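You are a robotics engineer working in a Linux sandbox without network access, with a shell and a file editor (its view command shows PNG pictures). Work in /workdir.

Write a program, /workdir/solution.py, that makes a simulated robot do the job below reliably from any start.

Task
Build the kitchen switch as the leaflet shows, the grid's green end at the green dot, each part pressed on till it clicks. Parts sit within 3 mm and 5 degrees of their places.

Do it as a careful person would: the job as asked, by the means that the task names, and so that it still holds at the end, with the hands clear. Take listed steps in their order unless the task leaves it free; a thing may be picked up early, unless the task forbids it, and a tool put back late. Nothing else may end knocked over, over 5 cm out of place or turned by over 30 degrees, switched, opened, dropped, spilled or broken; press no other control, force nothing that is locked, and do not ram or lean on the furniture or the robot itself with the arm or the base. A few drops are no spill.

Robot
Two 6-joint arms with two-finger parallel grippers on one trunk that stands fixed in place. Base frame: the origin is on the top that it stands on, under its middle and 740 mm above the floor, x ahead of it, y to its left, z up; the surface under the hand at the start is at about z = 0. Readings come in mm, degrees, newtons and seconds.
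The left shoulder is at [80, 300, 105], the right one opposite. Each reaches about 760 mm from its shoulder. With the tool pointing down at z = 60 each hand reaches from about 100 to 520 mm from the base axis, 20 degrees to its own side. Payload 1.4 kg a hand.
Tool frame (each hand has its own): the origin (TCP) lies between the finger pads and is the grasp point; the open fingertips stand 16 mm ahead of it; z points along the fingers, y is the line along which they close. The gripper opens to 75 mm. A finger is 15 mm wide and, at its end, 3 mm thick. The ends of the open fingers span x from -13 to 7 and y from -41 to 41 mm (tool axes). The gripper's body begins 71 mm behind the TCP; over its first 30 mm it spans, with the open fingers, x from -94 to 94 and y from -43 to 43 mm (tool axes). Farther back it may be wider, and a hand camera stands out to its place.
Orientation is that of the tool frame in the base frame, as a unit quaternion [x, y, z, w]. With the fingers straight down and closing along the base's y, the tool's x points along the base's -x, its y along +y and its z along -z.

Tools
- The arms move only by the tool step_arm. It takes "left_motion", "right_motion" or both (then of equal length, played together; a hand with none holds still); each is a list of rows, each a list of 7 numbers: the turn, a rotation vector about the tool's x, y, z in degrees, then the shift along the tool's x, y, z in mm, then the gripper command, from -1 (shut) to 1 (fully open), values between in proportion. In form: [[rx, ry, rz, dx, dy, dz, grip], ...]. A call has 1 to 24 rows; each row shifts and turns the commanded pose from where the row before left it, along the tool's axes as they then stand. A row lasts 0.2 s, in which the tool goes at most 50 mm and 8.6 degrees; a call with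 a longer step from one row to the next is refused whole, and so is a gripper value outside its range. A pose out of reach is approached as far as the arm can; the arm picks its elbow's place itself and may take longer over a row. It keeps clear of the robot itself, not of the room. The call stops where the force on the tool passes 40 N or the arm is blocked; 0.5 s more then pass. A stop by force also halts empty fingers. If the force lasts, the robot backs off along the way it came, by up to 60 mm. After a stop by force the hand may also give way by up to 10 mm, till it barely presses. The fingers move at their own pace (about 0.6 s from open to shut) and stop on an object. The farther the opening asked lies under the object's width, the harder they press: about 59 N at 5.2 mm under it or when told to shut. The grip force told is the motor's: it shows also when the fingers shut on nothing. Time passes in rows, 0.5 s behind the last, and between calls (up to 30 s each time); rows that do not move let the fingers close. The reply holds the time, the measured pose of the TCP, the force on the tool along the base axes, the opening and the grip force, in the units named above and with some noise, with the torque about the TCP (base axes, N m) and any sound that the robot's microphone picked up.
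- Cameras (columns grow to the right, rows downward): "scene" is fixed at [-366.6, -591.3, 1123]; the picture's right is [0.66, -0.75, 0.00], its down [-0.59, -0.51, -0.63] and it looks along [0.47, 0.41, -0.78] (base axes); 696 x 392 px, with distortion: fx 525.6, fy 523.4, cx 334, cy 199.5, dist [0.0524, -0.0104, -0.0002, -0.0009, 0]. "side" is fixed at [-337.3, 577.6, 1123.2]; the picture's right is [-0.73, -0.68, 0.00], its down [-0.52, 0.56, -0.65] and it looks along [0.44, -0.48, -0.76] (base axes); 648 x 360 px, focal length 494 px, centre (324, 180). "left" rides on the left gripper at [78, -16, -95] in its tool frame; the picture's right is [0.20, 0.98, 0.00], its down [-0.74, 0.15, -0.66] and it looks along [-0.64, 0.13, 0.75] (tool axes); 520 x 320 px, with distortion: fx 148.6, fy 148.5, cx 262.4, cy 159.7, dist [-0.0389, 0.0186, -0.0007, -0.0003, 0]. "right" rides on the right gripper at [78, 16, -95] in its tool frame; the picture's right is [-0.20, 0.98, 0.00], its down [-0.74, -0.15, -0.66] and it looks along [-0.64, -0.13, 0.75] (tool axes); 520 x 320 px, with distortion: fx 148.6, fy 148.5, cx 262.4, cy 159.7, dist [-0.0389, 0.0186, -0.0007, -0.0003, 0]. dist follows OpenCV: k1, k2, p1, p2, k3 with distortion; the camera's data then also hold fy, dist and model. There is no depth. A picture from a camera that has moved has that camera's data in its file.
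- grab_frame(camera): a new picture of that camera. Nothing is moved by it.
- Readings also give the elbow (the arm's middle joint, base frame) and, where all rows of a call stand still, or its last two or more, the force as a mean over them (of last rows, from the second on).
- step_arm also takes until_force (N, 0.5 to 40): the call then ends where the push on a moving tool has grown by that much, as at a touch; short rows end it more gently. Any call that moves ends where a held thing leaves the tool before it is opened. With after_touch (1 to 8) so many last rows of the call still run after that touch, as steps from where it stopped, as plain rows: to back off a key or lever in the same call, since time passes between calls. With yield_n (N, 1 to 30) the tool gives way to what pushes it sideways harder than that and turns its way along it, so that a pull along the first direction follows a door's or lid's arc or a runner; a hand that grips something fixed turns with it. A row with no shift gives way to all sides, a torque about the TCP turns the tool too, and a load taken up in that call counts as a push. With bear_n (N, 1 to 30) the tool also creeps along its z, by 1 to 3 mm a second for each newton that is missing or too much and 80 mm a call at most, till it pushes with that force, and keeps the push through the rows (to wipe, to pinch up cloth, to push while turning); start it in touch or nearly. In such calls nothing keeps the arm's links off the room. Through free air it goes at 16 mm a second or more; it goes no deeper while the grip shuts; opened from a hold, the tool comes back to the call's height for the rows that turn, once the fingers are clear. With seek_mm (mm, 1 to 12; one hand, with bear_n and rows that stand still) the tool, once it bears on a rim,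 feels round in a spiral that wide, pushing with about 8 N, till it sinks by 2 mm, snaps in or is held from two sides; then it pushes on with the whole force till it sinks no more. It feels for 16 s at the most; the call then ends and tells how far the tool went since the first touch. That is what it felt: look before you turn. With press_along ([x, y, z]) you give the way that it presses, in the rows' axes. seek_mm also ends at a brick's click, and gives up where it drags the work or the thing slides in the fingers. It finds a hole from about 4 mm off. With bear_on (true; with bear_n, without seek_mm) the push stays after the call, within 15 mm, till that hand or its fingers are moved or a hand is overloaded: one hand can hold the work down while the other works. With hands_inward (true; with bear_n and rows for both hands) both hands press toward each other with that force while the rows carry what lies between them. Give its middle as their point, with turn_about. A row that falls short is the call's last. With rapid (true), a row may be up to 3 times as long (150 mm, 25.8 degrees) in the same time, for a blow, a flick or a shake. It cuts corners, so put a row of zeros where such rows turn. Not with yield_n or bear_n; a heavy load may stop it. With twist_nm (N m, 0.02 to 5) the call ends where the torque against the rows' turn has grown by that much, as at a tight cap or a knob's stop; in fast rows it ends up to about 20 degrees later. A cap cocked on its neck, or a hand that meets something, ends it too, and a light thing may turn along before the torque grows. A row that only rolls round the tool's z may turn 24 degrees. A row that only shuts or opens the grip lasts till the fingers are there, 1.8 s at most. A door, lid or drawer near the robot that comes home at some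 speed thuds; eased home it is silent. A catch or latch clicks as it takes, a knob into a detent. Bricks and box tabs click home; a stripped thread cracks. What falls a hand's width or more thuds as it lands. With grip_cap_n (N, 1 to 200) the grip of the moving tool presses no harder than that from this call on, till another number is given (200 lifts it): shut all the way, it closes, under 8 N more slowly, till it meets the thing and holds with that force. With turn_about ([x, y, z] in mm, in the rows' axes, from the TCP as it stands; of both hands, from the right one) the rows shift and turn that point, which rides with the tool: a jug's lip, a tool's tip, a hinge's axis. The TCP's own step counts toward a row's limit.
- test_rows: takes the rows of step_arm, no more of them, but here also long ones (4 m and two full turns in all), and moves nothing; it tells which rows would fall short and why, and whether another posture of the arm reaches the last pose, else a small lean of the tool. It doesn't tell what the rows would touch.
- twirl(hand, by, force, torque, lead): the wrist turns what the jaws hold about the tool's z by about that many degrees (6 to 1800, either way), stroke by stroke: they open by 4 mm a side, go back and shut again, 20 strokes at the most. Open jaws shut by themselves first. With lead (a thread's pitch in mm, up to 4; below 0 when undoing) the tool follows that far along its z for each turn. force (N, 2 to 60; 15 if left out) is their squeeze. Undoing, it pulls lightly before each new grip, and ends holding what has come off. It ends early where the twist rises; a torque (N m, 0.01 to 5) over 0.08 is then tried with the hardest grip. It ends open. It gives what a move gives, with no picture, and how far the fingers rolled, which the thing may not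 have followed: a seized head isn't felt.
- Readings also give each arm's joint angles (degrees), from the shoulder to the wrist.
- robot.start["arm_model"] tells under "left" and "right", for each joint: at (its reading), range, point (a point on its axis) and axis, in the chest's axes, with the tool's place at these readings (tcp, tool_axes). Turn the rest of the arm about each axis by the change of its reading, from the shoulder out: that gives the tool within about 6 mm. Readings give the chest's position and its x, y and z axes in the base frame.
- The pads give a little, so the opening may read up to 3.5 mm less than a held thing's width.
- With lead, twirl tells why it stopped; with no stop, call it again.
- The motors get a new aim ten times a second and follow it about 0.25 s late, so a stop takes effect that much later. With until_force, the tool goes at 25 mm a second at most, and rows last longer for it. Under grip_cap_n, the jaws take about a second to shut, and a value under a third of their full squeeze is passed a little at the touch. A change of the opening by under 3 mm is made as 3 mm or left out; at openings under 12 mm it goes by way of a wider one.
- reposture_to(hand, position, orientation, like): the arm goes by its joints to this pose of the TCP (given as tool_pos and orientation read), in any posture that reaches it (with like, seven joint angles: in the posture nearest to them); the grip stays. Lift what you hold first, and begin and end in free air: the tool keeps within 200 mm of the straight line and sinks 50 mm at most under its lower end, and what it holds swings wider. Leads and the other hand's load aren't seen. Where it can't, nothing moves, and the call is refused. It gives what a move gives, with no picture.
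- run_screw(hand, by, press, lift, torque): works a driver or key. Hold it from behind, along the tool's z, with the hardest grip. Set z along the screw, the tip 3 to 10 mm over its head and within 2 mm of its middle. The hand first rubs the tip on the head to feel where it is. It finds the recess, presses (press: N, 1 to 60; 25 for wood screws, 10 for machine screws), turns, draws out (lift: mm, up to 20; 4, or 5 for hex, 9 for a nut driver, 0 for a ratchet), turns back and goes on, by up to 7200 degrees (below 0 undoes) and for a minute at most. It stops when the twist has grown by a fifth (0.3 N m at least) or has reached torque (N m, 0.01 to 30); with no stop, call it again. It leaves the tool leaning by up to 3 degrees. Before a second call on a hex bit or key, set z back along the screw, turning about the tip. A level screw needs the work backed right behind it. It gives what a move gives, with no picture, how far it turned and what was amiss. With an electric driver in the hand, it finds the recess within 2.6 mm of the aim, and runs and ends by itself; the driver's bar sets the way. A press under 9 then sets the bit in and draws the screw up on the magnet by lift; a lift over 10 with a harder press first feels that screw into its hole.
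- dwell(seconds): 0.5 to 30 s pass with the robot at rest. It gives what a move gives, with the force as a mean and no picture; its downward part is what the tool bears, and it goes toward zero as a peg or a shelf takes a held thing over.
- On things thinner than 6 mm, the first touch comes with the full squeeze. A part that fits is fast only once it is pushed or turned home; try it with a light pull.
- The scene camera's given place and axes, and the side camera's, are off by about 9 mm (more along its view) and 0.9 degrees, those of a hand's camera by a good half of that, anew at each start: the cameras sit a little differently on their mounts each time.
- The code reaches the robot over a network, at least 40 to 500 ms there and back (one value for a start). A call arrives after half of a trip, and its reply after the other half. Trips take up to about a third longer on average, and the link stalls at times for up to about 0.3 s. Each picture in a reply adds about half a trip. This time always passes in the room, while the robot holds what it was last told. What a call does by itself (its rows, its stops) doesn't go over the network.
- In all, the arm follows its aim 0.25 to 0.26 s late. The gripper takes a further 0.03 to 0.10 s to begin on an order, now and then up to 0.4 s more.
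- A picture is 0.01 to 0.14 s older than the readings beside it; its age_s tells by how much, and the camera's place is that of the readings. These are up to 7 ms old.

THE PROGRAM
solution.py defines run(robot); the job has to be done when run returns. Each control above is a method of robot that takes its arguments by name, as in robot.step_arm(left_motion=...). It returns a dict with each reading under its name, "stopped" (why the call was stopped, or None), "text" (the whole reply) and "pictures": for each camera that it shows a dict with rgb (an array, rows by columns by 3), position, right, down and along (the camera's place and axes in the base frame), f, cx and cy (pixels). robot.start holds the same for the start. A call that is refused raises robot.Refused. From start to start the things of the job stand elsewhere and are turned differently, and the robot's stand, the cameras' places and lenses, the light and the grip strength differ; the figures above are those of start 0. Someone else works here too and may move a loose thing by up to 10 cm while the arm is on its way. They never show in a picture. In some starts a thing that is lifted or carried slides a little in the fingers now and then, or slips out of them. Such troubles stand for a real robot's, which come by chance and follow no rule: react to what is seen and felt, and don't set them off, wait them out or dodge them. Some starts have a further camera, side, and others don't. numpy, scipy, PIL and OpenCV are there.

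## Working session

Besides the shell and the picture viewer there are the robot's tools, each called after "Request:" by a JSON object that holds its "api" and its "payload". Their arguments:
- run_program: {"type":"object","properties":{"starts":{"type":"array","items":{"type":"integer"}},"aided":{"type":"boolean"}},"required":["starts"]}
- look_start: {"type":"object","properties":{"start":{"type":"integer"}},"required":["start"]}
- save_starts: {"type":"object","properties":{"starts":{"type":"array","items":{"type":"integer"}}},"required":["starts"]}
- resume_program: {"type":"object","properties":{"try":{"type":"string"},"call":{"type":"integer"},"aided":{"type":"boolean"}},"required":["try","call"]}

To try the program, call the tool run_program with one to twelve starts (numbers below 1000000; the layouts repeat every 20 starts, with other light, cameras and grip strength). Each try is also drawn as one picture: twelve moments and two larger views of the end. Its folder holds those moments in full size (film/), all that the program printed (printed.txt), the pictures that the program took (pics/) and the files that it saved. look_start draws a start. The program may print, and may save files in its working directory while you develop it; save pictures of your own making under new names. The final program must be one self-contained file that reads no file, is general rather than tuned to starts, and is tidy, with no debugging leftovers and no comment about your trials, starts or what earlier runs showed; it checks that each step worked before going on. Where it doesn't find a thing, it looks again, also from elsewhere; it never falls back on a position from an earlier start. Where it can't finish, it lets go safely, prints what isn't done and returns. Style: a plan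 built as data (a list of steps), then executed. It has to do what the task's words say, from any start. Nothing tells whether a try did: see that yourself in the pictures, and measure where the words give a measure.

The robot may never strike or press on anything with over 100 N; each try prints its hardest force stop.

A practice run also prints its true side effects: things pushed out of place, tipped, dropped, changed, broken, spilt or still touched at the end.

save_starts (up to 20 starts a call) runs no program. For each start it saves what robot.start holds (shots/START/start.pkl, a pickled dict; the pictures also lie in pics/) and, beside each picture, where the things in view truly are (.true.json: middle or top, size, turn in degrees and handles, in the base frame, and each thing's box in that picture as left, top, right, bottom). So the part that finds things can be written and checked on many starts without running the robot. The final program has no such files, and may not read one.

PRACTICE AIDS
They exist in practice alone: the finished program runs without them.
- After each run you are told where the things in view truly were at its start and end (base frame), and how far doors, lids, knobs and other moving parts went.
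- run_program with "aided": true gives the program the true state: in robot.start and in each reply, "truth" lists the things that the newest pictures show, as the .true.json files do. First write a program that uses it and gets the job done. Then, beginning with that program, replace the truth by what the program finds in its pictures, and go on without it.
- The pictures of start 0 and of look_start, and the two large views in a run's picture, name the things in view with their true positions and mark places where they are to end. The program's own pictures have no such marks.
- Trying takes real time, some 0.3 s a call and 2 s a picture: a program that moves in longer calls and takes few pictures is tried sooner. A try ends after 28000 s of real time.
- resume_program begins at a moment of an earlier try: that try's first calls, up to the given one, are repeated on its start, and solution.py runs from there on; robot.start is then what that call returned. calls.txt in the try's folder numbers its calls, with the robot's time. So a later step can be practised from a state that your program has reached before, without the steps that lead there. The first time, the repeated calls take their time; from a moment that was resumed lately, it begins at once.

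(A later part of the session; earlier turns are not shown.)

```bash
cd /workdir; cat src/s4_view.py src/s5_search.py
```

```text
from s3_models import *  # DEV


# ------------------------------------------------------------------------------- pictures

ZOOM = 2
EDGE_BIAS = 0.4
VIEW_SLACK = spread(0.5, 0.5, 0.5, 0.2, 0.2, 0.2)
WIDE, NEAR, FINE = (24, 16, 12, 8, 6, 4, 3), (10, 8, 6, 4, 3, 3), (4, 3, 3)


@lru_cache(maxsize=8)
def lens_maps(fx, fy, cx, cy, dist, width, height):
    lens = np.array([[fx, 0, cx - 0.5], [0, fy, cy - 0.5], [0, 0, 1]])
    ideal = np.array([[fx * ZOOM, 0, cx * ZOOM - 0.5], [0, fx * ZOOM, cy * ZOOM - 0.5], [0, 0, 1]])
    return cv2.initUndistortRectifyMap(lens, np.array(dist), None, ideal, (width * ZOOM, height * ZOOM), cv2.CV_32FC1)


class View:
    """An enlarged picture without distortion, its camera's pose and what blocks its sight."""

    def __init__(self, picture, pose, blinds=()):
        height, width = picture["rgb"].shape[:2]
        maps = lens_maps(picture["f"], picture.get("fy", picture["f"]), picture["cx"], picture["cy"],
                         tuple(picture.get("dist", [0.0] * 5)), width, height)
        self.image = cv2.remap(picture["rgb"], *maps, cv2.INTER_CUBIC, borderMode=cv2.BORDER_REPLICATE)
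        self.focal = picture["f"] * ZOOM
        self.centre = np.array([picture["cx"], picture["cy"]]) * ZOOM - 0.5
        self.pose, self.blinds = pose, list(blinds)
        self.wood = np.median(picture["rgb"][::8, ::8], axis=(0, 1)) * (1.03, 0.95, 0.85)

    def pixels(self, points):
        """Where points, given in the camera's frame, lie in the picture."""
        return points[..., :2] / np.maximum(points[..., 2:], 1) * self.focal + self.centre

    def colours(self, pixels):
        pixels = pixels.astype(np.float32)
        return cv2.remap(self.image, pixels, None, cv2.INTER_LINEAR, borderMode=cv2.BORDER_REPLICATE).astype(np.float32)

    @cached_property
    def soft(self):
        """The picture at half its size; a fourth channel tells where the sight is clear."""
        small = cv2.pyrDown(self.image)
        height, width = small.shape[:2]
        pixels = np.stack(np.meshgrid(np.arange(6, 2 * width, 16), np.arange(6, 2 * height, 16)), axis=-1)
        rays = np.dstack([(pixels - self.centre) / self.focal, np.ones(pixels.shape[:2])]) * 400
        clear = self.shows(rays.reshape(-1, 3), rim=0).reshape(pixels.shape[:2])
        return np.dstack([small, cv2.resize(cv2.erode(np.uint8(clear) * 255, np.ones((2, 2))), (width, height))])

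    def shows(self, points, others=(), rim=6):
        """Which points, given in the camera's frame, are in the picture and not hidden."""
        pixels = self.pixels(points)
        seen = (points[:, 2] > 15) & ((pixels > rim) & (pixels < np.array(self.image.shape[1::-1]) - rim)).all(1)
        for shape, pose in self.blinds + [(shape, inv(self.pose) @ pose) for shape, pose in others]:
            back = inv(pose)
            rays, middle = points[seen], apply(pose, shape.middle)
            foot = np.clip(rays @ middle / (rays ** 2).sum(1), 0, 1)
            near = np.flatnonzero(seen)[np.linalg.norm(rays * foot[:, None] - middle, axis=1) < shape.radius]
            seen[near] = ~shape.hides(apply(back, points[near]), back[:3, 3])
        return seen

    def edges(self, pixels, normals, reach):
        """Offsets and strengths of the picture's edges along each normal."""
        offsets = np.arange(-reach - 2.0, reach + 3)
        across = pixels[:, None] + normals[:, None] * offsets[:, None]
        along = normals[:, None, ::-1] * (1, -1)
        profile = sum(self.colours(across + along * k) for k in (-3, -1, 1, 3)) / 4
        slope = np.linalg.norm(profile[:, 2:] - profile[:, :-2], axis=2) / np.sqrt(profile[:, 1:-1].mean(2) + 15)
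        a, b, c = slope[:, :-2], slope[:, 1:-1], slope[:, 2:]
        peak = (b > a) & (b >= c)
        return offsets[2:-2] + peak * 0.5 * (a - c) / np.minimum(a - 2 * b + c, -1e-6), peak * b ** 2 / (b ** 2 + 1)


class Match:
    """The edges that one view shows near the outline of a shape at a pose."""

    def __init__(self, view, shape, pose, reach, others=()):
        self.shape, self.pose = shape, pose
        local = inv(view.pose) @ pose
        place, along, weight = shape.outline(inv(local)[:3, 3])
        self.blur = (inv(local)[:3, 3] - shape.middle) * EDGE_BIAS / shape.radius
        points = apply(local, place)
        seen = view.shows(points, others)
        self.share = weight[seen].sum() / max(weight.sum(), 1e-9)
        self.place, points = place[seen], points[seen]
        pixels = view.pixels(points)
        tangent = (view.pixels(points + along[seen] @ local[:3, :3].T * 0.1) - pixels) * 10
        length = np.linalg.norm(tangent, axis=1) + 1e-9
        normals = tangent[:, ::-1] * (-1, 1) / length[:, None]
        self.weight = weight[seen] * length / ZOOM
        self.offsets, self.strengths = view.edges(pixels, normals, reach) if seen.any() else np.zeros((2, 0, 1))
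        depth = points[:, 2:]
        slope = np.column_stack([normals, -(normals * points[:, :2]).sum(1) / depth[:, 0]]) * view.focal / depth
        slope = slope @ local[:3, :3]
        self.slopes = np.hstack([slope, np.radians(np.cross(self.place - shape.middle, slope))])

    def pull(self, pose, sigma, slack):
        """Information and gradient toward the best pose, where the view may be off by its slack.

        Blurred edges make a small thing look larger or smaller, so its distance has further slack.
        """
        depth = slack[:, :3] @ self.blur
        slack = slack - np.outer(depth, depth) / (1 + depth[:3] @ self.blur)
        asked = own = untwist(inv(self.pose) @ pose, self.shape.middle)
        for _ in range(2):
            fits = self.strengths * np.exp(-0.5 * ((self.offsets - (self.slopes @ own)[:, None]) / sigma) ** 2)
            total = fits.sum(1)
            self.misses = (fits * self.offsets).sum(1) / (total + 1e-9)
            self.trust = self.weight * total / (total + 0.15) / (4 * sigma ** 2)
            self.information = self.slopes.T @ (self.slopes * self.trust[:, None])
            doubt = np.linalg.inv(self.information + slack)
            own = doubt @ (self.slopes.T @ (self.trust * self.misses) + slack @ asked)
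        self.found = fits.max(1)
        return slack - slack @ doubt @ slack, slack @ (own - asked)


def sigmas(reach):
    return reach * np.array([0.5, 0.35, 0.25])


class Fit:
    """The pose near a first guess at which a shape's edges agree best with some views."""

    def __init__(self, shape, guess, views, trust, reaches=NEAR, others=(), centre=None, slack=VIEW_SLACK):
        pose, centre = guess, guess if centre is None else centre
        for reach in reaches:
            self.matches = [Match(view, shape, pose, reach, others) for view in views]
            for sigma in sigmas(reach):
                pulls = [match.pull(pose, sigma, slack) for match in self.matches]
                self.information = sum(information for information, _ in pulls)
                gradient = sum(gradient for _, gradient in pulls) - trust @ untwist(inv(centre) @ pose, shape.middle)
                pose = pose @ twist(np.linalg.solve(self.information + trust, gradient), shape.middle)
        self.pose = pose

    @cached_property
    def score(self):
        """The share of the edges that were found, across that direction in which it is least."""
        normals, weight, found = (np.concatenate([getattr(match, key) for match in self.matches])
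                                  for key in ("slopes", "weight", "found"))
        normals = normals[:, :3] / np.linalg.norm(normals[:, :3], axis=1, keepdims=True)
        moments = normals[:, :, None] * normals[:, None] + 0.03 * np.eye(3)
        return eigh(np.tensordot(weight * found, moments, 1), np.tensordot(weight, moments, 1) + 5 * np.eye(3))[0][0]
from s4_view import *  # DEV


# --------------------------------------------------------------------------------- search

DIRECTIONS = 12
LAYER = 4.0


# Tints as log(red / green), log(blue / green), counted from those of the boards' wood.
NEUTRAL = np.array([-0.1, 0.16], np.float32)
TINTS = {"green": (-0.66, -0.28), "red": (0.78, 0.06), "yellow": (0.06, -0.7), "blue": (-0.41, 0.49)}
PAINTS = [*TINTS, "dark", "grey", "white"]


def ramp(x, low, high):
    return np.clip((x - low) / (high - low), 0, 1)


def paint_odds(colours, wood):
    """How much some colours look like each of the paints."""
    r, g, b = np.moveaxis(np.log((colours + 8) / np.float32(wood + 8)), -1, 0)
    light, u, v = (r + g + b) / 3, r - g - NEUTRAL[0], b - g - NEUTRAL[1]
    odds = []
    for x, y in np.float32(list(TINTS.values())) - NEUTRAL:
        along, across = (u * x + v * y) / (x * x + y * y), np.abs(v * x - u * y) / (x * x + y * y)
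        odds.append(ramp(along - across, 0.2, 0.5))
    plain = ramp(np.hypot(u, v), 0.2, 0.08)
    return odds + [plain * ramp(light, -0.1, -0.45), plain * ramp(light, 0.25, -0.05), plain * ramp(light, -0.15, 0.25)]


def telling(spots, paints):
    """The spots of those paints that can be told, with equal shares for each paint."""
    keep = np.isin(paints, PAINTS)
    indices = np.array([PAINTS.index(paint) for paint in paints[keep]], int)
    return spots[keep], indices, 1 / np.bincount(indices)[indices] / max(len(set(indices)), 1)


def seen_colours(view, shape, pose, others=()):
    """The colours that a view has where it should show a shape, and the shape's spots and paints there."""
    local = inv(view.pose) @ pose
    spots, paints = shape.patches(inv(local)[:3, 3])
    points = apply(local, spots)
    seen = view.shows(points, others)
    return view.colours(view.pixels(points)[None])[0][seen], spots[seen], paints[seen]


def paint_score(views, shape, pose, others=()):
    """How well the views show the least of a shape's paints where it belongs."""
    odds = {}
    for view in views:
        colours, _, paints = seen_colours(view, shape, pose, others)
        for paint, values in zip(PAINTS, paint_odds(colours, view.wood)):
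            odds.setdefault(paint, []).extend(values[paints == paint])
    return min((np.mean(values) for values in odds.values() if len(values) > 5), default=0.5)


class Evidence:
    """What some views agree on over a patch of the table: edges and paints, layer by layer."""

    def __init__(self, views, low, high, step):
        self.views, self.step = views, step
        self.grid = np.stack(np.meshgrid(*(np.arange(a, b, step) for a, b in zip(low, high))), axis=-1)
        self.layers = {}
        self.sight = unit(np.mean([view.pose[:3, 3] for view in views], axis=0) - [*self.grid.mean((0, 1)), 0])

    def layer(self, level):
        if level not in self.layers:
            points = np.dstack([self.grid, np.full(self.grid.shape[:2], level * LAYER)])
            total, sums = 0.15, 0.0
            for view in self.views:
                local = apply(inv(view.pose), points).astype(np.float32)
                sample = cv2.remap(view.soft, np.float32(view.pixels(local) / 2), None, cv2.INTER_LINEAR).astype(np.float32)
                colours, clear = sample[..., :3], cv2.erode(sample[..., 3], None) > 250
                steepness = np.float32(view.pose[2, 3] - level * LAYER) / np.linalg.norm(local, axis=2)
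                weight = clear * (local[..., 2] > 15) * steepness ** 2
                dx, dy = (cv2.Sobel(colours, -1, *order, scale=0.25) for order in ((1, 0), (0, 1)))
                power = (dx * dx + dy * dy).sum(2) + colours.mean(2) + 15
                maps = [(dx * dx - dy * dy).sum(2) / power, 2 * (dx * dy).sum(2) / power, *paint_odds(colours, view.wood)]
                total, sums = total + weight, sums + np.array(maps) * weight
            cosine, sine, *paints = (sums / total).astype(np.float32)
            angles = np.arange(DIRECTIONS) * 2 * np.pi / DIRECTIONS
            edges = [cv2.GaussianBlur(-cosine * np.cos(a) - sine * np.sin(a), None, 0.7).astype(np.float32) for a in angles]
            self.layers[level] = edges + paints
        return self.layers[level]

    def scores(self, shape, pose):
        """How well the shape at this pose, shifted to each point of the patch, explains the views."""
        eye = apply(inv(pose), apply(pose, shape.middle) + 1000 * self.sight)
        place, along, weight = shape.outline(eye)
        along = along @ pose[:3, :3].T
        along = along - along[:, 2:] * self.sight / self.sight[2]
        weight = weight * np.minimum(np.linalg.norm(along, axis=1), 1)
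        maps = np.round(np.arctan2(along[:, 1], along[:, 0]) / np.pi * DIRECTIONS) % DIRECTIONS
        spots, paints = shape.patches(eye)
        spots, paints, shares = telling(spots, paints)
        points = apply(pose, np.vstack([place, spots]))
        cells = np.column_stack([points / (self.step, self.step, LAYER), np.r_[maps, DIRECTIONS + paints]]).round().astype(int)
        cells, which = np.unique(cells, axis=0, return_inverse=True)
        weights = np.bincount(which.ravel(), np.r_[weight / weight.sum(), 0.5 * shares])
        rim, (height, width) = np.abs(cells[:, :2]).max(), self.grid.shape[:2]
        total = np.zeros((height + 2 * rim, width + 2 * rim), np.float32)
        for (x, y, level, index), weight in zip(cells, weights.astype(np.float32)):
            total[rim - y:rim - y + height, rim - x:rim - x + width] += self.layer(level)[index] * weight
        return total[rim:-rim, rim:-rim]

    def search(self, shape, poses, count, free=lambda pose: True):
        """The likeliest free places for a shape in any of some poses about the origin."""
        peaks = []
        for pose in poses:
            scores = self.scores(shape, pose)
            rows, columns = np.nonzero(scores >= cv2.dilate(scores, np.ones((9, 9))))
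            for i in np.argsort(-scores[rows, columns])[:6]:
                peaks.append((scores[rows[i], columns[i]], shift(*self.grid[rows[i], columns[i]], 0) @ pose))
        found = []
        for score, pose in sorted(peaks, key=lambda peak: -peak[0]):
            if all(shape.mismatch(pose, other) > 3 * self.step + 0.15 * shape.radius for _, other in found) and free(pose):
                found.append((score, pose))
            if len(found) == count:
                break
        return found
```

```bash
cd /workdir; cat src/s6_arm.py src/s7_room.py
```

```text
from s5_search import *  # DEV


# ----------------------------------------------------------------------------------- arms

# An arm's errors: joint offsets, flex per N m, play, the camera's seat and the arm's stand.
OFFSETS, FLEX, PLAY, SEAT, STAND = (slice(6 * i, 6 * i + 6) for i in range(5))
USUAL_ERRORS = np.concatenate([[0, 0.25, -0.65, 0, 0, 0], [0, 0.055, 0.12, 0.36, 0.9, 0], [-0.07, -0.03, -0.02, -0.02, -0.02, -0.01],
                               np.zeros(6), [0, 0, 0, 0, -0.9, 0]])
ERROR_SIZES = np.concatenate([[1.8, 0.7, 0.7, 2.2, 2.2, 2.5], [0.01, 0.04, 0.1, 0.2, 0.25, 0.2], np.full(6, 0.04),
                              [4.5, 4, 5.5, 0.5, 0.5, 0.5], [1.5, 2, 1.5, 0.5, 0.5, 0.1]])
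USUAL_FRICTION = np.array([0.55, 1.05, 1.0, 0.85, 0.9, 0.8])
USUAL_LOADS = np.array([0, 8.5, 5.3, 0.4, 0, 0])
STIFFNESS = np.array([1.4, 1.4, 1.4, 0.175, 0.175, 0.175])
LANDING_SCATTER = 0.14
SHOULDER = np.eye(6)[1]
PARKED = np.array([-20.0, 0, 82, 82, 90, 0])


LAND = []  # DEV
def note(*a): print(*a, file=open("notes.txt", "a"))  # DEV
class Trouble(Exception):
    """A step went wrong in a way that a new attempt may mend."""


class NoWay(Trouble):
    """There is no clear way to a posture."""


def rotation_of(quaternion):
    axis, w = np.array(quaternion[:3]), quaternion[3]
    return turn(*unit(axis) * 2 * np.degrees(np.arctan2(np.linalg.norm(axis), w)))


def quaternion_of(pose):
    vector = np.radians(untwist(pose)[3:])
    half = np.linalg.norm(vector) / 2
    return [*map(float, unit(vector) * np.sin(half)), float(np.cos(half))]


def turn_slopes(axes, pivots, point):
    """Shift of a point and turn for one degree about each axis."""
    return np.hstack([np.radians(np.cross(axes, point - pivots)), axes]).T


def twist_slopes(frame, pivot, point):
    """The same for a twist along a frame's axes."""
    axes = frame[:3, :3].T
    return np.hstack([np.pad(axes.T, ((0, 3), (0, 0))), turn_slopes(axes, pivot, point)])


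def jacobian(side, q, point):
    frames = links(side, q)
    return turn_slopes(world_axes(side, frames), frames[:, :3, 3], point)


class Posture:
    """What the motors read, and which way each joint turned last."""

    def __init__(self, side, joints, ways):
        self.side, self.joints, self.ways = side, joints, ways
        self.torques = gravity_torques(side, joints)

    def true_joints(self, errors):
        return self.joints + errors[OFFSETS] + errors[FLEX] * self.torques + errors[PLAY] * self.ways

    def tool(self, errors):
        return twist(errors[STAND], shoulder(self.side)) @ forward(self.side, self.true_joints(errors))


def camera_seat(side, errors):
    return twist(errors[SEAT], MOUNTS[side][:3, 3]) @ MOUNTS[side]


class HandView(View):
    """A hand camera's picture, placed by its arm's calibration."""

    def __init__(self, picture, arm):
        super().__init__(picture, None)
        self.arm, self.posture, self.opening = arm, arm.posture, arm.opening
        self.place()

    def place(self):
        self.seat = camera_seat(self.arm.side, self.arm.errors)
        self.tool = self.posture.tool(self.arm.errors)
        self.pose = self.tool @ self.seat
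        self.wood = self.wood if self.arm.wood is None else self.arm.wood
        self.blinds = [(hand_blind(round(self.opening), 1.5), inv(self.seat))]

    def slopes(self, point):
        """How each of the arm's errors twists the camera about a point."""
        side = self.arm.side
        joints = jacobian(side, self.posture.true_joints(self.arm.errors), point)
        return np.hstack([joints, joints * self.posture.torques, joints * self.posture.ways,
                          twist_slopes(self.tool, self.pose[:3, 3], point), twist_slopes(np.eye(4), shoulder(side), point)])


class Drag:
    """Learns how far each joint trails its aim, by the way it turns and the load that it bears."""

    def __init__(self, side):
        self.side = side
        self.weights = np.outer(USUAL_FRICTION, (0, 1, 0, 0))
        self.doubt = np.tile(np.diag(np.square([0.3, 0.2, 0.2, 0.15])), (6, 1, 1))

    def features(self, joints, ways):
        loads = (gravity_torques(self.side, joints) - USUAL_LOADS) / (1, 3, 1.5, 0.7, 0.5, 1)
        return np.column_stack([np.ones(6), ways * np.ones(6), loads, ways * loads])

    def leads(self, joints, ways):
        """The leads that turn the joints; with no way, those at which they are as loath to turn either way."""
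        return (self.weights * self.features(joints, ways)).sum(1)

    def learn(self, joints, ways, misses, distance):
        self.doubt[:, 0, 0] += 0.002 + 0.0006 * min(distance, 40)
        for j, row in enumerate(self.features(joints, ways)):
            if ways[j]:
                gain = self.doubt[j] @ row / (row @ self.doubt[j] @ row + LANDING_SCATTER ** 2)
                self.weights[j] += gain * np.clip(misses[j], -0.7, 0.7)
                self.doubt[j] -= np.outer(gain, row @ self.doubt[j])


class Arm:
    """One arm: its readings, its calibration and joint moves that allow for friction."""

    def __init__(self, robot, name):
        self.robot, self.name, self.side = robot, name, SIDES[name]
        self.errors = USUAL_ERRORS.copy()
        self.drag = Drag(self.side)
        self.posture, self.wood, self.clicks = None, None, 0
        self.held, self.grasp, self.held_width, self.loose_opening = None, None, 0.0, FULL_OPENING
        self.read(robot.start)
        self.aim, self.asked_opening = self.joints, FULL_OPENING

    def read(self, reply):
        reading = {key: np.array(reply[f"{self.name}_{key}"])
                   for key in ("joint angles", "tool_pos", "orientation", "opening", "force")}
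        joints = np.delete(reading["joint angles"], 2)
        tool = forward(self.side, joints)
        miss = np.concatenate([reading["tool_pos"] - tool[:3, 3],
                               untwist(rotation_of(reading["orientation"]) @ inv(tool))[3:]])
        slopes, trust = jacobian(self.side, joints, tool[:3, 3]), spread(0.1, 0.1, 0.1, 0.07, 0.07, 0.07)
        joints = joints + np.linalg.solve(slopes.T @ trust @ slopes + spread(*[0.05] * 6), slopes.T @ trust @ miss)
        ways = np.zeros(6) if self.posture is None else np.clip(self.posture.ways + (joints - self.joints) / 0.15, -1, 1)
        self.posture, self.joints = Posture(self.side, joints, ways), joints
        self.opening, self.force = float(reading["opening"]), reading["force"]
        self.listen(reply)

    def listen(self, reply):
        sounds = [line for line in reply["text"].splitlines() if line.startswith("heard")]
        self.clicks += any("snap" in line or "click" in line for line in sounds)
        for line in reply.get("text", "").splitlines():  # DEV
            if not line.startswith(("t:", "left_", "right_", "chest", "left joints", "right joints", "camera", "picture", "taken", "stops so")): note("   >>", line[:200])  # DEV

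    @property
    def tool(self):
        return self.posture.tool(self.errors)

    @property
    def parked(self):
        return np.abs(self.joints - PARKED).max() < 3

    def tool_at(self, joints):
        return Posture(self.side, joints, np.zeros(6)).tool(self.errors)

    def joints_for(self, tool):
        """The readings at which the tool truly has this pose."""
        true = inverse(self.side, inv(twist(self.errors[STAND], shoulder(self.side))) @ tool)
        if np.isnan(true).any():
            return true
        joints = true - self.errors[OFFSETS]
        return joints - self.errors[FLEX] * gravity_torques(self.side, joints)

    def look(self):
        reply = self.robot.grab_frame(camera=self.name)
        self.listen(reply)
        return HandView(reply["pictures"][self.name], self)

    def resync(self):
        """Sets the commanded pose to where the arm is."""
        tool = forward(self.side, self.joints)
        self.aim = self.joints
        try:
            self.read(self.robot.reposture_to(hand=self.name, position=tool[:3, 3].tolist(), orientation=quaternion_of(tool),
                                              like=np.insert(self.joints, 2, 0).tolist()))
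        except self.robot.Refused:
            pass

    def send(self, aims, **options):
        """Plays joint aims as rows; returns the last reply."""
        grip, steps = 2 * self.asked_opening / FULL_OPENING - 1, []
        for before, aim in zip([self.aim, *aims], aims):
            distance, angle = apart(forward(self.side, before), forward(self.side, aim))
            steps += list(np.linspace(before, aim, int(max(distance / 44, angle / 7.5)) + 2)[1:])
        for first in range(0, len(steps), 24):
            rows = []
            for aim in steps[first:first + 24]:
                step = untwist(inv(forward(self.side, self.aim)) @ forward(self.side, aim))
                rows.append([*step[3:].tolist(), *step[:3].tolist(), float(grip)])
                self.aim = aim
            reply = self.robot.step_arm(**{self.name + "_motion": rows}, **options)
            self.read(reply)
            if reply["stopped"] or "out of reach" in reply["text"]:
                self.resync()
            self.feel_load()
            if reply["stopped"]:
                break
            if "out of reach" in reply["text"]:
                raise NoWay(f"the {self.name} arm fell short of its path")
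        return reply

    def feel_load(self):
        if self.held and self.opening < self.held_width - 6:
            part, self.held = self.held, None
            part.pose = self.tool @ self.grasp
            part.lose()
            raise Trouble(f"the {part.name} slipped out of the fingers")

    def timed(self, path, speed):
        """Rows along a joint path that start and end gently; speed in mm a row."""
        tools = [forward(self.side, q) for q in path]
        steps = [max(distance, 5.5 * angle) for distance, angle in map(apart, tools, tools[1:])]
        along = np.concatenate([[0], np.cumsum(steps)])
        count = int(along[-1] / speed) + 3
        pace = np.minimum(np.minimum(np.arange(count), np.arange(count)[::-1]) + 0.6, 2.2)
        marks = np.cumsum(pace) / pace.sum() * along[-1]
        return np.column_stack([np.interp(marks, along, column) for column in np.transpose(path)])

    def aimed(self, joints, ways=0):
        return joints + self.drag.leads(joints, ways)

    def follow(self, path, speed=30.0, free=True):
        """Moves through joint readings, each joint aimed ahead by its friction; then relaxes."""
        start = self.joints
        rows = self.timed([start, *path], speed)
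        ways, aims, stuck_at, turned_at = np.zeros(6), [], start, start
        for i, row in enumerate(rows):
            ahead = rows[min(i + 1, len(rows) - 1)] - stuck_at
            turning = (np.abs(ahead) > 0.1) & (np.sign(ahead) != ways)
            ways, turned_at = np.where(turning, np.sign(ahead), ways), np.where(turning, stuck_at, turned_at)
            stuck_at = np.where(ways * (row - stuck_at) > 0, row, stuck_at)
            aims.append(self.aimed(row, ways))
        reply = self.send(aims + [aims[-1]] * 2 + [self.aimed(rows[-1])] * 2)
        if free and not reply["stopped"]:
            LAND.append(("follow", self.side, rows[-1], ways * (np.abs(rows[-1] - turned_at) > 0.8), rows[-1] - self.joints, aims[-1] - self.joints))  # DEV
            self.drag.learn(rows[-1], ways * (np.abs(rows[-1] - turned_at) > 0.8), rows[-1] - self.joints, np.abs(rows[-1] - start).max())
        return reply

    def raised(self, joints, height):
        """The posture from which the shoulder alone lowers the tool by that height."""
        rate = jacobian(self.side, joints, forward(self.side, joints)[:3, 3])[2, 1]
        return joints + SHOULDER * height / min(rate, -1.5)

    def lift(self, height):
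        return self.follow([self.raised(self.joints, height)], 14, free=False)

    def nudge(self, step, ways):
        """Turns some joints by a little: as they stick and jump, they are backed off and come up anew."""
        target = self.joints + step
        back = self.aimed(target - 1.3 * ways, -ways)
        run = [self.aimed(target - left * ways, ways) for left in (0.9, 0.35, 0, 0, 0)]
        self.send([back, back, *run, self.aimed(target)])
        LAND.append(("nudge", self.side, target, ways, target - self.joints, run[-1] - self.joints))  # DEV
        self.drag.learn(target, ways, target - self.joints, 0)

    def line_up(self, goal, points, tolerance):
        """Nudges joints till the shoulder alone would bring some points of the hand to their goal.

        Returns the posture that the shoulder has to complete.
        """
        spots = apply(self.tool_at(goal), points)
        slopes = np.vstack([jacobian(self.side, goal + self.errors[OFFSETS], spot)[:3] for spot in spots]) / np.sqrt(len(spots))
        sinking = slopes[2::3].sum(0) / slopes[2::3, 1].sum()
        slopes = slopes - np.outer(slopes[:, 1], sinking)
        groups = [list(group) for count in range(1, 6) for group in itertools.combinations((0, 2, 3, 4, 5), count)]
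        for count in range(12):
            miss = slopes @ (self.joints - goal)
            if np.linalg.norm(miss) < tolerance * (1 + count / 12):
                break
            options = []
            for group in groups:
                step = np.zeros(6)
                step[group] = -np.linalg.lstsq(slopes[:, group], miss, rcond=None)[0]
                scatter = np.linalg.norm(slopes[:, group]) * LANDING_SCATTER
                options.append((np.linalg.norm(miss + slopes @ step) ** 2 + 0.4 * scatter ** 2, step))
            step = min(options, key=lambda option: option[0])[1]
            self.nudge(step, np.where(np.abs(step) > 0.7, np.sign(step), (step != 0) * np.where(sinking < -0.05, -1, 1)))
        note("   land", count, "%.2f" % np.linalg.norm(miss))  # DEV
        return self.joints + SHOULDER * (goal[1] - self.joints[1] - sinking @ ((self.joints - goal) * (1 - SHOULDER)))

    def lower(self, joints):
        """Turns only the shoulder to its angle in a posture; the aim stays ahead."""
        path = self.timed([self.joints, self.joints + SHOULDER * (joints - self.joints)], 10)
        return self.send([self.aimed(row, SHOULDER) for row in (*path, path[-1], path[-1])])

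    def descend(self, joints, tolerance):
        """Lowers the hand by the shoulder to within some mm of a posture, unless it meets something."""
        self.lower(joints)
        per_mm = (joints - self.raised(joints, 1))[1]
        for _ in range(4):
            step = SHOULDER * (joints - self.joints)
            if not tolerance * per_mm < abs(step[1]) < max(1.2, 6 * per_mm):
                break
            self.nudge(step, SHOULDER)
        self.relax()

    def relax(self):
        rest = self.aimed(self.joints)
        if np.abs(self.aim - rest).max() > 0.5:
            self.send([(self.aim + rest) / 2, rest, rest])

    def bear(self, base, point, force):
        """Aims each joint beyond a posture by what it takes to push a point down with a force."""
        torques = -force * np.degrees(jacobian(self.side, base + self.errors[OFFSETS], point)[2]) / 1000
        aim = self.aimed(base, SHOULDER) + torques / STIFFNESS
        return self.send([*np.linspace(self.aim, aim, 4)[1:], aim])

    def set_opening(self, opening, **options):
        self.asked_opening = opening
        return self.send([self.aim], **options)

    def balls(self, joints, opening):
        """Balls that cover the hand and those that cover the arm up to it, in the room."""
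        tool = self.tool_at(joints)
        hand = hand_balls(self.side, round(opening))
        frames = links(self.side, joints + self.errors[OFFSETS])
        wrist = [(*apply(frames[3], (x, 0, z)), 42) for x, z in ((0, 0), (WRIST, 0), (WRIST, 50))]
        forearm = [(*apply(frames[2], (x, 0, 55)), 38) for x in range(0, 220, 40)]
        upper = [(*apply(frames[1], (0, 0, z)), 45) for z in range(0, 280, 38)]
        return np.column_stack([apply(tool, hand[:, :3]), hand[:, 3]]), np.array(wrist + forearm), np.array(upper)
from s6_arm import *  # DEV


# ------------------------------------------------------------------------ room and routes

class Thing:
    """Something on the table: its shape and, while known, its pose."""

    def __init__(self, name, shape, pose=None):
        self.name, self.shape, self.pose, self.last_seen = name, shape, pose, None

    @property
    def middle(self):
        return apply(self.pose, self.shape.middle)

    def lose(self):
        self.last_seen, self.pose = self.middle, None


ROBOT_FEET = Shape([drum("dark", (110, 0), (110, 900), sides=8)]
                   + [piece for y in (-300, 300) for piece in (drum("dark", (110, 0), (110, 150), at=(60, y), sides=8),
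                                                               box("dark", 110, 230, 0, 25, (60, y)))], 50)
# Till the room has been seen, the hands keep above the work and out of the table's far side.
UNSEEN = Shape([box("dark", 2000, 2000, 0, 60), Solid("dark", [(x + 0.4 * z, y, z) for x in (425, 900)
                                                              for y in (-900, 900) for z in (0, 300)])], 50)
ROOMY = 40.0


def gap_to(balls, shape, pose):
    """The least distance of some balls from a shape, told up to ROOMY."""
    near = np.linalg.norm(balls[:, :3] - apply(pose, shape.middle), axis=1) - balls[:, 3] < shape.radius + ROOMY
    gaps = shape.gaps(apply(inv(pose), balls[near, :3])).min(-1) - balls[near, 3]
    return gaps.min(initial=ROOMY)


def gap_between(some, others):
    distances = np.linalg.norm(some[:, None, :3] - others[:, :3], axis=2)
    return (distances - some[:, 3:] - others[:, 3]).min()


class Room:
    """What the arms have to keep clear of."""

    def __init__(self, arms):
        self.arms, self.things, self.unseen = arms, [], True

    @property
    def clicks(self):
        return sum(arm.clicks for arm in self.arms)

    def obstacles(self, but=()):
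        held = [arm.held for arm in self.arms]
        known = [(thing.shape, thing.pose) for thing in self.things
                 if thing.pose is not None and thing not in but and thing not in held]
        return known + [(UNSEEN, np.eye(4))] * self.unseen

    def gauge(self, arm, opening=None, obstacles=None, load=None):
        """A function that tells how clear a posture is with the other arm parked; the load is (shape, pose in the hand)."""
        opening = arm.opening if opening is None else opening
        obstacles = self.obstacles() if obstacles is None else obstacles
        other, = (each for each in self.arms if each is not arm)
        hand, *limbs = other.balls(PARKED, other.opening)
        other_balls = np.vstack([hand[::7] + (0, 0, 0, 15), hand[-8:], *limbs])
        cargo = np.zeros((0, 3)) if load is None else apply(load[1], load[0].lines[0][::3])

        def clearance(joints):
            if joint_room(joints) < 2:
                return -99.0
            hand, forearm, upper = arm.balls(joints, opening)
            coarse = np.vstack([hand[::15], hand[-28:], forearm[:3]])
            own = min(gap_between(coarse, upper), gap_between(np.vstack([coarse, forearm]), other_balls) - 10,
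                      gap_to(coarse, ROBOT_FEET, np.eye(4)))
            balls = np.vstack([hand, forearm, np.pad(apply(arm.tool_at(joints), cargo), ((0, 0), (0, 1)))])
            return min(own - 5, (balls[:, 2] - balls[:, 3]).min(), *(gap_to(balls, *thing) for thing in obstacles))

        return clearance

    def route(self, arm, goal, margin):
        """A joint path to the goal, arched as little as will keep the margin."""
        clearance = self.gauge(arm, load=arm.held and (arm.held.shape, arm.grasp))
        start = arm.joints
        t = np.linspace(0, 1, int(np.abs(goal - start).max() / 3) + 14)[:, None]
        from_end = np.minimum(t, 1 - t)
        ends = np.where(t < 0.5, clearance(start), clearance(goal))
        needed = np.minimum(margin, ends - 1 + margin * from_end / 0.2)[:, 0]
        best = (-np.inf, None)
        for lift, stretch in sorted(itertools.product((0, 4, 9, 16, 26, 38, 52), (0, 8, 18, 32, -10, -22)), key=np.linalg.norm):
            wait = 0.15 if lift or stretch else 0.0
            path = start + (goal - start) * np.clip((t - wait) / (1 - 2 * wait), 0, 1)
            path = path - np.sin(np.minimum(from_end / 0.25, 1) * np.pi / 2) * (0, lift, stretch, 0, 0, 0)
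            spare = np.inf
            for joints, need in zip(path, needed):
                spare = min(spare, clearance(joints) - need)
                if spare < best[0]:
                    break
            if spare >= 0:
                return path
            best = max(best, (spare, path), key=lambda pair: pair[0])
        if best[0] < -0.6 * margin:
            raise NoWay(f"the {arm.name} arm has no clear way")
        return best[1]

    def travel(self, arm, goal, margin=12.0):
        reply = arm.follow(self.route(arm, goal, margin))
        if reply["stopped"]:
            raise Trouble(f"the {arm.name} arm was stopped on its way: {reply['stopped']}")

    def back_off(self, arm):
        """Lifts a hand that is close to something."""
        if not arm.parked and self.gauge(arm, load=arm.held and (arm.held.shape, arm.grasp))(arm.joints) < 10:
            arm.lift(40)

    def park(self, arm):
        if not arm.parked:
            self.travel(arm, PARKED)

    def make_room_for(self, arm):
        for other in self.arms:
            if other is not arm:
                self.park(other)

    def tour(self, arm, postures):
        """Views from those of some postures to which there is a way."""
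        views = []
        for joints in postures:
            try:
                self.travel(arm, joints, 15)
            except NoWay:
                continue
            views.append(arm.look())
        return views

    def viewpoints(self, arm, target, distances, count, lean, scatter=0.0, margin=15.0):
        """Unlike postures from which the hand's camera sees a point or what lies round it, in a handy order."""
        random, clearance = np.random.default_rng(len(self.things) + int(abs(arm.joints).sum())), self.gauge(arm)
        swing, found = bearing(target - shoulder(arm.side)), []
        for _ in range(150 * count):
            yaw, pitch, roll = random.uniform(-1, 1, 3) * (115, lean, lean)
            tool = turn(0, 0, swing + yaw) @ turn(0, pitch, 0) @ turn(roll, 0, 0) @ DOWNWARD
            sight = unit((random.uniform(-0.45, -0.25), random.uniform(-0.2, 0.2), 1)) * random.uniform(*distances)
            spot = target + random.uniform(-1, 1, 3) * (scatter, scatter, 0)
            tool[:3, 3] = spot - tool[:3, :3] @ (MOUNTS[arm.side][:3, 3] + sight)
            joints = arm.joints_for(tool)
            if joint_room(joints) > 4 and clearance(joints) >= margin:
                found.append(joints)
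            if len(found) == 8 * count:
                break
        weights = np.array([1.5, 1.5, 1.5, 1, 1.5, 0.6])
        chosen = found[:1]
        while found and len(chosen) < count:
            chosen.append(max(found, key=lambda q: np.linalg.norm((q - chosen) * weights, axis=1).min()))
        ordered = [arm.joints]
        while chosen:
            ordered.append(chosen.pop(int(np.linalg.norm((chosen - ordered[-1]) * weights, axis=1).argmin())))
        return ordered[1:]
```

```bash
cd /workdir; cat src/s8_calib.py src/s9_survey.py src/s10_parts.py
```

```text
from s7_room import *  # DEV


# ---------------------------------------------------------------------------- calibration

JOINT_NOISE = 0.06
SIGHTING_NOISE = np.linalg.inv(spread(0.3, 0.3, 0.3, 0.12, 0.12, 0.12))
FINGER_NOISE = np.linalg.inv(spread(0.3, 0.3, 0.5, 0.3, 0.3, 0.3))
MARK_SIZES = np.array([25.0, 25, 5])
ON_TABLE = [0, 1, 5]


def in_axes(pose, slopes):
    """Slopes of a twist in the room, told along the axes of a pose."""
    return np.kron(np.eye(2), pose[:3, :3].T) @ slopes


def best_fit(shape, guess, view, doubt, others=(), on_table=True):
    """The best of as many fits as the doubt about the guess calls for, if it is good enough for that doubt."""
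    match = Match(view, shape, guess, 3, others)
    if match.share < 0.35:
        return None
    blur = np.sqrt(((match.slopes @ doubt) * match.slopes).sum(1).mean())
    offsets = np.random.default_rng(0).multivariate_normal(np.zeros(6), doubt, min(int(blur / 1.5), 8))
    seeds = [guess] + [guess @ twist(x, shape.middle) for x in offsets]
    if blur > 8 and on_table:
        centred, reach = shift(*-guess[:3, 3]) @ guess, shape.radius + 40
        evidence = Evidence([view], guess[:2, 3] - reach, guess[:2, 3] + reach, 3)
        found = evidence.search(shape, [centred @ turn(0, 0, yaw) for yaw in (-8, -4, 0, 4, 8)], 3)
        seeds += [pose for _, pose in found]
    reaches = WIDE if blur > 8 else NEAR if blur > 2 else NEAR[2:]
    best = max((Fit(shape, seed, [view], np.linalg.inv(doubt) / 4, reaches, others, guess) for seed in seeds),
               key=lambda fit: fit.score)
    return best if best.score > (0.33 if blur > 8 else 0.22) and best.matches[0].share > 0.35 else None


class Calibration:
    """Both arms' errors and the places of the landmarks, from all that the hand cameras saw."""

    def __init__(self, arms):
        self.arms, self.marks, self.views, self.sightings, self.misfits = arms, [], [], {}, {}
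        self.usual, self.sizes = np.tile(USUAL_ERRORS, 2), np.tile(ERROR_SIZES, 2)
        self.values, self.doubt = self.usual.copy(), np.diag(self.sizes ** 2)

    def add_mark(self, thing, within=25.0):
        place = [*thing.pose[:2, 3], bearing(thing.pose[:, 0])]
        self.marks.append(thing)
        self.usual, self.values, self.sizes = np.r_[self.usual, place], np.r_[self.values, place], np.r_[self.sizes, MARK_SIZES]
        self.doubt = block_diag(self.doubt, np.diag(np.square([within, within, within / 4])))

    def forget(self, arm):
        self.sightings = {key: value for key, value in self.sightings.items() if key[0].arm is not arm}
        self.views = [view for view in self.views if view.arm is not arm]
        self.solve()

    def columns(self, item):
        if item in self.arms:
            return self.arms.index(item) * len(USUAL_ERRORS) + np.arange(len(USUAL_ERRORS))
        return 2 * len(USUAL_ERRORS) + 3 * self.marks.index(item) + np.arange(3)

    def expect(self, view, mark):
        """A landmark's pose before the camera, its slopes and its noise; the mark None stands for the fingers."""
        slopes, columns = np.zeros((6, len(self.values))), self.columns(view.arm)
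        if mark is None:
            middle = finger_outline(view.opening).middle
            slopes[:, columns[SEAT]] = -twist_slopes(np.eye(4), view.seat[:3, 3], middle)
            return inv(view.seat), slopes, FINGER_NOISE
        slopes[:, columns] = -in_axes(mark.pose, view.slopes(mark.middle))
        slopes[:, self.columns(mark)] = in_axes(mark.pose, np.eye(6)[:, ON_TABLE])
        joints = slopes[:, columns[OFFSETS]] * JOINT_NOISE
        return inv(view.pose) @ mark.pose, slopes, joints @ joints.T + SIGHTING_NOISE

    def sight(self, view, mark, others=()):
        """Looks for a landmark in a view; tells whether it was seen well."""
        shape = finger_outline(view.opening) if mark is None else mark.shape
        expected, slopes, noise = self.expect(view, mark)
        fit = best_fit(shape, view.pose @ expected, view, slopes @ self.doubt @ slopes.T + 4 * noise, others, bool(mark))
        self.sightings.pop((view, mark), None)
        if fit is None:
            return False
        own = np.linalg.inv(fit.matches[0].information + 1e-4 * np.eye(6))
        self.sightings[view, mark] = (inv(view.pose) @ fit.pose, shape.middle, own)
        self.scores = getattr(self, "scores", {}); self.scores[view, mark] = fit.score  # DEV
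        return True

    def sight_fingers(self, views):
        """Finds the fingers in what stays the same in some views."""
        still = copy.copy(views[0])
        still.place()
        still.image, still.blinds = np.median([view.image for view in views], axis=0).astype(np.uint8), []
        self.still = getattr(self, "still", []) + [still]  # DEV
        return self.sight(still, None)

    def learn(self, views, mark, others=()):
        """Takes in what some views show of a landmark; returns the share of them that agree well."""
        self.views += [view for view in views if view not in self.views]
        for view in views:
            view.place()
            if self.sight(view, mark, others):
                self.solve(1)
        for view in views:
            if self.misfits.get((view, mark), np.inf) > 10:
                self.sight(view, mark, others)
        self.solve(3)
        return np.mean([self.misfits.get((view, mark), np.inf) < 25 for view in views])

    def solve(self, rounds=2):
        for _ in range(rounds):
            information = np.diag(self.sizes ** -2)
            gradient, self.misfits = information @ (self.usual - self.values), {}
            for (view, mark), (seen, middle, own) in self.sightings.items():
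                view.seat = camera_seat(view.arm.side, view.arm.errors)
                expected, slopes, noise = self.expect(view, mark)
                miss, trust = untwist(inv(expected) @ seen, middle), np.linalg.inv(own + noise)
                self.misfits[view, mark] = miss @ trust @ miss
                fresh = miss @ np.linalg.solve(own + noise + slopes @ self.doubt @ slopes.T, miss)
                trust = trust / (1 + fresh / 12)
                information = information + slopes.T @ trust @ slopes
                gradient = gradient + slopes.T @ trust @ miss
            self.doubt = np.linalg.inv(information)
            self.values = self.values + self.doubt @ gradient
            for arm in self.arms:
                arm.errors = self.values[self.columns(arm)]
            for mark in self.marks:
                x, y, yaw = self.values[self.columns(mark)]
                mark.pose = shift(x, y, 0) @ turn(0, 0, yaw)
            for view in self.views:
                view.place()
from s8_calib import *  # DEV


# --------------------------------------------------------------------------------- survey

LOOSE = spread(15, 15, 15, 4, 4, 4)
STANDING = spread(15, 15, 0.5, 0.2, 0.2, 3)
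BOARDS = {"left": FRAME_BOARD, "right": MODULE_BOARD}


def yaws(first, last, step):
    return [turn(0, 0, yaw) for yaw in np.arange(first, last, step)]


def stood(pose):
    """The nearest pose that stands flat on the table."""
    return shift(*pose[:2, 3], 0) @ turn(0, 0, bearing(pose[:, 0]))


def fixed_view(picture):
    pose = shift(*picture["position"])
    left, _, right = np.linalg.svd(np.column_stack([picture["right"], picture["down"], picture["along"]]))
    pose[:3, :3] = left @ right
    return View(picture, pose)


class Survey:
    """Finds what stands fast on the table and calibrates the arms on it."""

    def __init__(self, robot, room):
        self.robot, self.room, self.calibration = robot, room, Calibration(room.arms)
        self.block, self.boards, self.overviews = Thing("block", BLOCK), {}, {}

    def fixed_views(self):
        names = [name for name in self.robot.start["pictures"] if name not in SIDES]
        return [fixed_view(self.robot.grab_frame(camera=name)["pictures"][name]) for name in names]

    def scan(self, arm, ahead):
        """Looks down along the arm's half of the table."""
        spots = [shift(ahead, y * arm.side, 140) for y in (400, 250, 100)]
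        tools = [spot @ turn(0, 0, bearing(spot[:3, 3] - shoulder(arm.side)) / 2) @ DOWNWARD for spot in spots]
        views = self.room.tour(arm, [arm.joints_for(tool) for tool in tools])
        self.room.park(arm)
        return views

    def find_block(self):
        """The block is where two views agree that it is."""
        self.fixed = self.fixed_views()
        sightings, pending = [], list(self.fixed)
        for ahead, arm in itertools.product((290, 230, 330), self.room.arms):
            pending += self.scan(arm, ahead)[:0:-1]
            while pending:
                view = pending.pop(0)
                for score, pose in Evidence([view], (60, -300), (520, 300), 3).search(BLOCK, yaws(0, 360, 6), 3):
                    fit = Fit(BLOCK, pose, [view], LOOSE, WIDE if isinstance(view, HandView) else NEAR)
                    if fit.score > 0.25 and score > 0.35:
                        sightings.append((score + fit.score, view, stood(fit.pose)))
                for _, first, pose in sorted(sightings, key=lambda sighting: -sighting[0])[:2]:
                    if any(other is not first and BLOCK.mismatch(pose, place) < 50 for _, other, place in sightings):
                        self.block.pose = pose
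                        self.calibration.add_mark(self.block)
                        self.room.things.append(self.block)
                        return
        raise Trouble("the block wasn't found")

    def calibrate(self, arm):
        """Views the block from all round, with the fingers at two openings."""
        calibration = self.calibration
        postures = self.room.viewpoints(arm, self.block.middle + 22 * UP, (160, 250), 12, 34)
        wide = self.room.tour(arm, postures[:-3])
        arm.set_opening(40)
        narrow = self.room.tour(arm, postures[-3:])
        arm.set_opening(FULL_OPENING)
        if calibration.learn(wide + narrow, self.block) < 0.6 or not calibration.sight_fingers(wide):
            calibration.forget(arm)
            raise Trouble(f"the {arm.name} arm's views of the block don't agree")
        calibration.sight_fingers(narrow)
        calibration.solve()

    def overview(self, arm, middle):
        return self.room.tour(arm, self.room.viewpoints(arm, middle, (190, 230), 9, 12, 85))

    def find_board(self, arm):
        """Finds the arm's board, which also calibrates the arm where the parts lie."""
        views, others = self.overview(arm, np.array([310.0, 290 * arm.side, 15])), [(BLOCK, self.block.pose)]
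        shape, middle = BOARDS[arm.name], np.array([330, 300 * arm.side])
        found = Evidence(views, middle - 270, middle + 270, 3).search(shape, yaws(-135, -44, 3), 3)
        fit = max((Fit(shape, pose, views, STANDING, NEAR, others, slack=VIEW_SLACK / 25) for _, pose in found),
                  key=lambda fit: fit.score)
        if fit.score < 0.12:
            raise Trouble(f"the {arm.name} board wasn't found")
        board = self.boards[arm] = Thing("board", shape, stood(fit.pose))
        self.room.things.append(board)
        self.calibration.add_mark(board, 3)
        self.calibration.learn(views, board, others)
        self.calibration.learn(views, self.block)
        arm.wood = np.median(np.vstack([seen_colours(view, shape, board.pose, others)[0] for view in views]), axis=0)
        for view in views:
            view.place()
        self.overviews[arm] = views
        self.room.park(arm)
        note("board", fit.score)  # DEV

    def find_leaflet(self):
        """Seen roughly by a fixed camera, then fitted in the hands' views."""
        guesses = [pose for view in self.fixed
                   for _, pose in Evidence([view], (330, -560), (800, 560), 5).search(LEAFLET, yaws(-120, -59, 3), 2)]
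        views = sorted(self.calibration.views, key=lambda view: -Match(view, LEAFLET, guesses[0], 3).share)[:8]
        guesses += [guess @ shift(x, y, 0) for guess in guesses for x, y in ((20, 0), (-20, 0), (0, 15), (0, -15))]
        fit = max((Fit(LEAFLET, guess, views, STANDING, WIDE[:-1], slack=VIEW_SLACK / 4) for guess in guesses),
                  key=lambda fit: fit.score)
        note("leaflet", fit.score)  # DEV
        if fit.score < 0.15:
            self.fixed = self.fixed_views()
            raise Trouble("the leaflet wasn't found")
        self.room.things.append(Thing("leaflet", LEAFLET, stood(fit.pose)))
from s9_survey import *  # DEV


# ---------------------------------------------------------------------------- recognising

RESTING = spread(5, 5, 5, 14, 14, 14)
LEAST_MERIT = 0.12
END_OVER_END = twist(np.array([0, 0, 0, 180, 0, 0]), KNOB.middle)


def resting(shape, attitude, support):
    """The pose in which a shape with this attitude has its middle over the origin and touches the support."""
    x, y, _ = apply(attitude, shape.middle)
    return shift(-x, -y, support - apply(attitude, shape.corners)[:, 2].min()) @ attitude


def collide(shape, pose, other_shape, other_pose):
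    core = np.vstack([shape.hull.corners * k + shape.middle * (1 - k) for k in (0.3, 0.7)])
    bulk = other_shape if other_shape.radius > 100 else other_shape.hull
    return (bulk.gaps(apply(inv(other_pose) @ pose, core)).min(1) < 0).mean() > 0.2


def best_views(views, shape, pose, count, others=()):
    """The views that show most of a shape."""
    return sorted(views, key=lambda view: -Match(view, shape, pose, 3, others).weight.sum())[:count]


def search_poses(part, supports):
    step = 15 if part.shape.radius < 40 else 6
    poses = []
    for attitude, support in itertools.product(part.attitudes, supports):
        folds = len(part.shape.symmetries) if abs(attitude[2, 2]) > 0.999 else 1
        poses += [yaw @ resting(part.shape, attitude, support) for yaw in yaws(0, 360 / folds, step)]
    return poses


def bore_vote(views, pose):
    """Above zero where the views show the knob's bore at its foot or none at its top, below zero the other way round."""
    circle = np.array([(np.cos(a), np.sin(a), 0) for a in np.arange(8) * np.pi / 4])
    vote = 0.0
    for view, (sign, height) in itertools.product(views, ((1, 0), (-1, KNOB.size[2]))):
        local = inv(view.pose) @ pose @ shift(0, 0, height)
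        facing, spots = sign * unit(local[:3, 3]) @ local[:3, 2], apply(local, np.vstack([1.2 * circle, 6.5 * circle]))
        if facing > 0.5 and view.shows(spots[:8]).all():
            light = view.colours(view.pixels(spots)[None])[0].mean(1)
            vote += sign * facing ** 2 * np.clip((0.9 - light[:8].mean() / np.median(light[8:])) / 0.1, -1, 2)
            note("    bore", sign, "%.2f %.2f" % (facing, light[:8].mean() / np.median(light[8:])))  # DEV
    return vote


class Sight:
    """A part's best fit from a guess and from some guesses that lean, and its merit by edges and paints."""

    def __init__(self, part, guess, views, others=(), tries=0):
        shape, self.part, self.views = part.shape, part, views
        leans = np.random.default_rng(1).normal(size=(tries, 6)) * (1.5, 1.5, 1.5, *[min(250 / shape.radius, 18)] * 3)
        fit = max((Fit(shape, guess @ twist(x, shape.middle), views, RESTING, NEAR[:-1], others, guess)
                   for x in [np.zeros(6), *leans]), key=lambda fit: fit.score)
        self.pose = fit.pose
        lowest = apply(fit.pose, shape.corners)[:, 2].min()
        self.merit = fit.score * (0.2 + 0.8 * paint_score(views, shape, fit.pose, others)) * (lowest > -5)


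def recognise(parts, evidence, supports, others, block):
    """Gives their poses to those of some parts that the evidence shows, the surest first."""
    def free(part, pose):
        return part.in_place(block, pose) or not any(collide(part.shape, pose, *other) for other in others)

    others, sights = list(others), []
    for part in parts:
        found = evidence.search(part.shape, search_poses(part, supports), 6, lambda pose: free(part, pose))
        guesses = [pose for _, pose in found]
        if part.offered:
            guesses += [block.pose @ shift(0, 0, height) @ part.seat for height in np.arange(0, part.entry, 5)]
        if part.pose is not None:
            guesses.append(part.pose)
            part.lose()
        sights += [Sight(part, pose, best_views(evidence.views, part.shape, pose, 5, others), others) for pose in guesses]
    while sights:
        part = max(sights, key=lambda sight: sight.merit).part
        rivals = sorted((sight for sight in sights if sight.part is part), key=lambda sight: -sight.merit)[:3]
        best = max((Sight(part, rival.pose, rival.views, others, 4) for rival in rivals if rival.merit >= rivals[0].merit / 3),
                   key=lambda sight: sight.merit * free(part, sight.pose))
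        part.merit = best.merit  # DEV
        if best.merit > LEAST_MERIT and free(part, best.pose):
            part.pose = best.pose
            others.append((part.shape, part.pose))
        sights = [sight for sight in sights if sight.part is not part and free(sight.part, sight.pose)]
```

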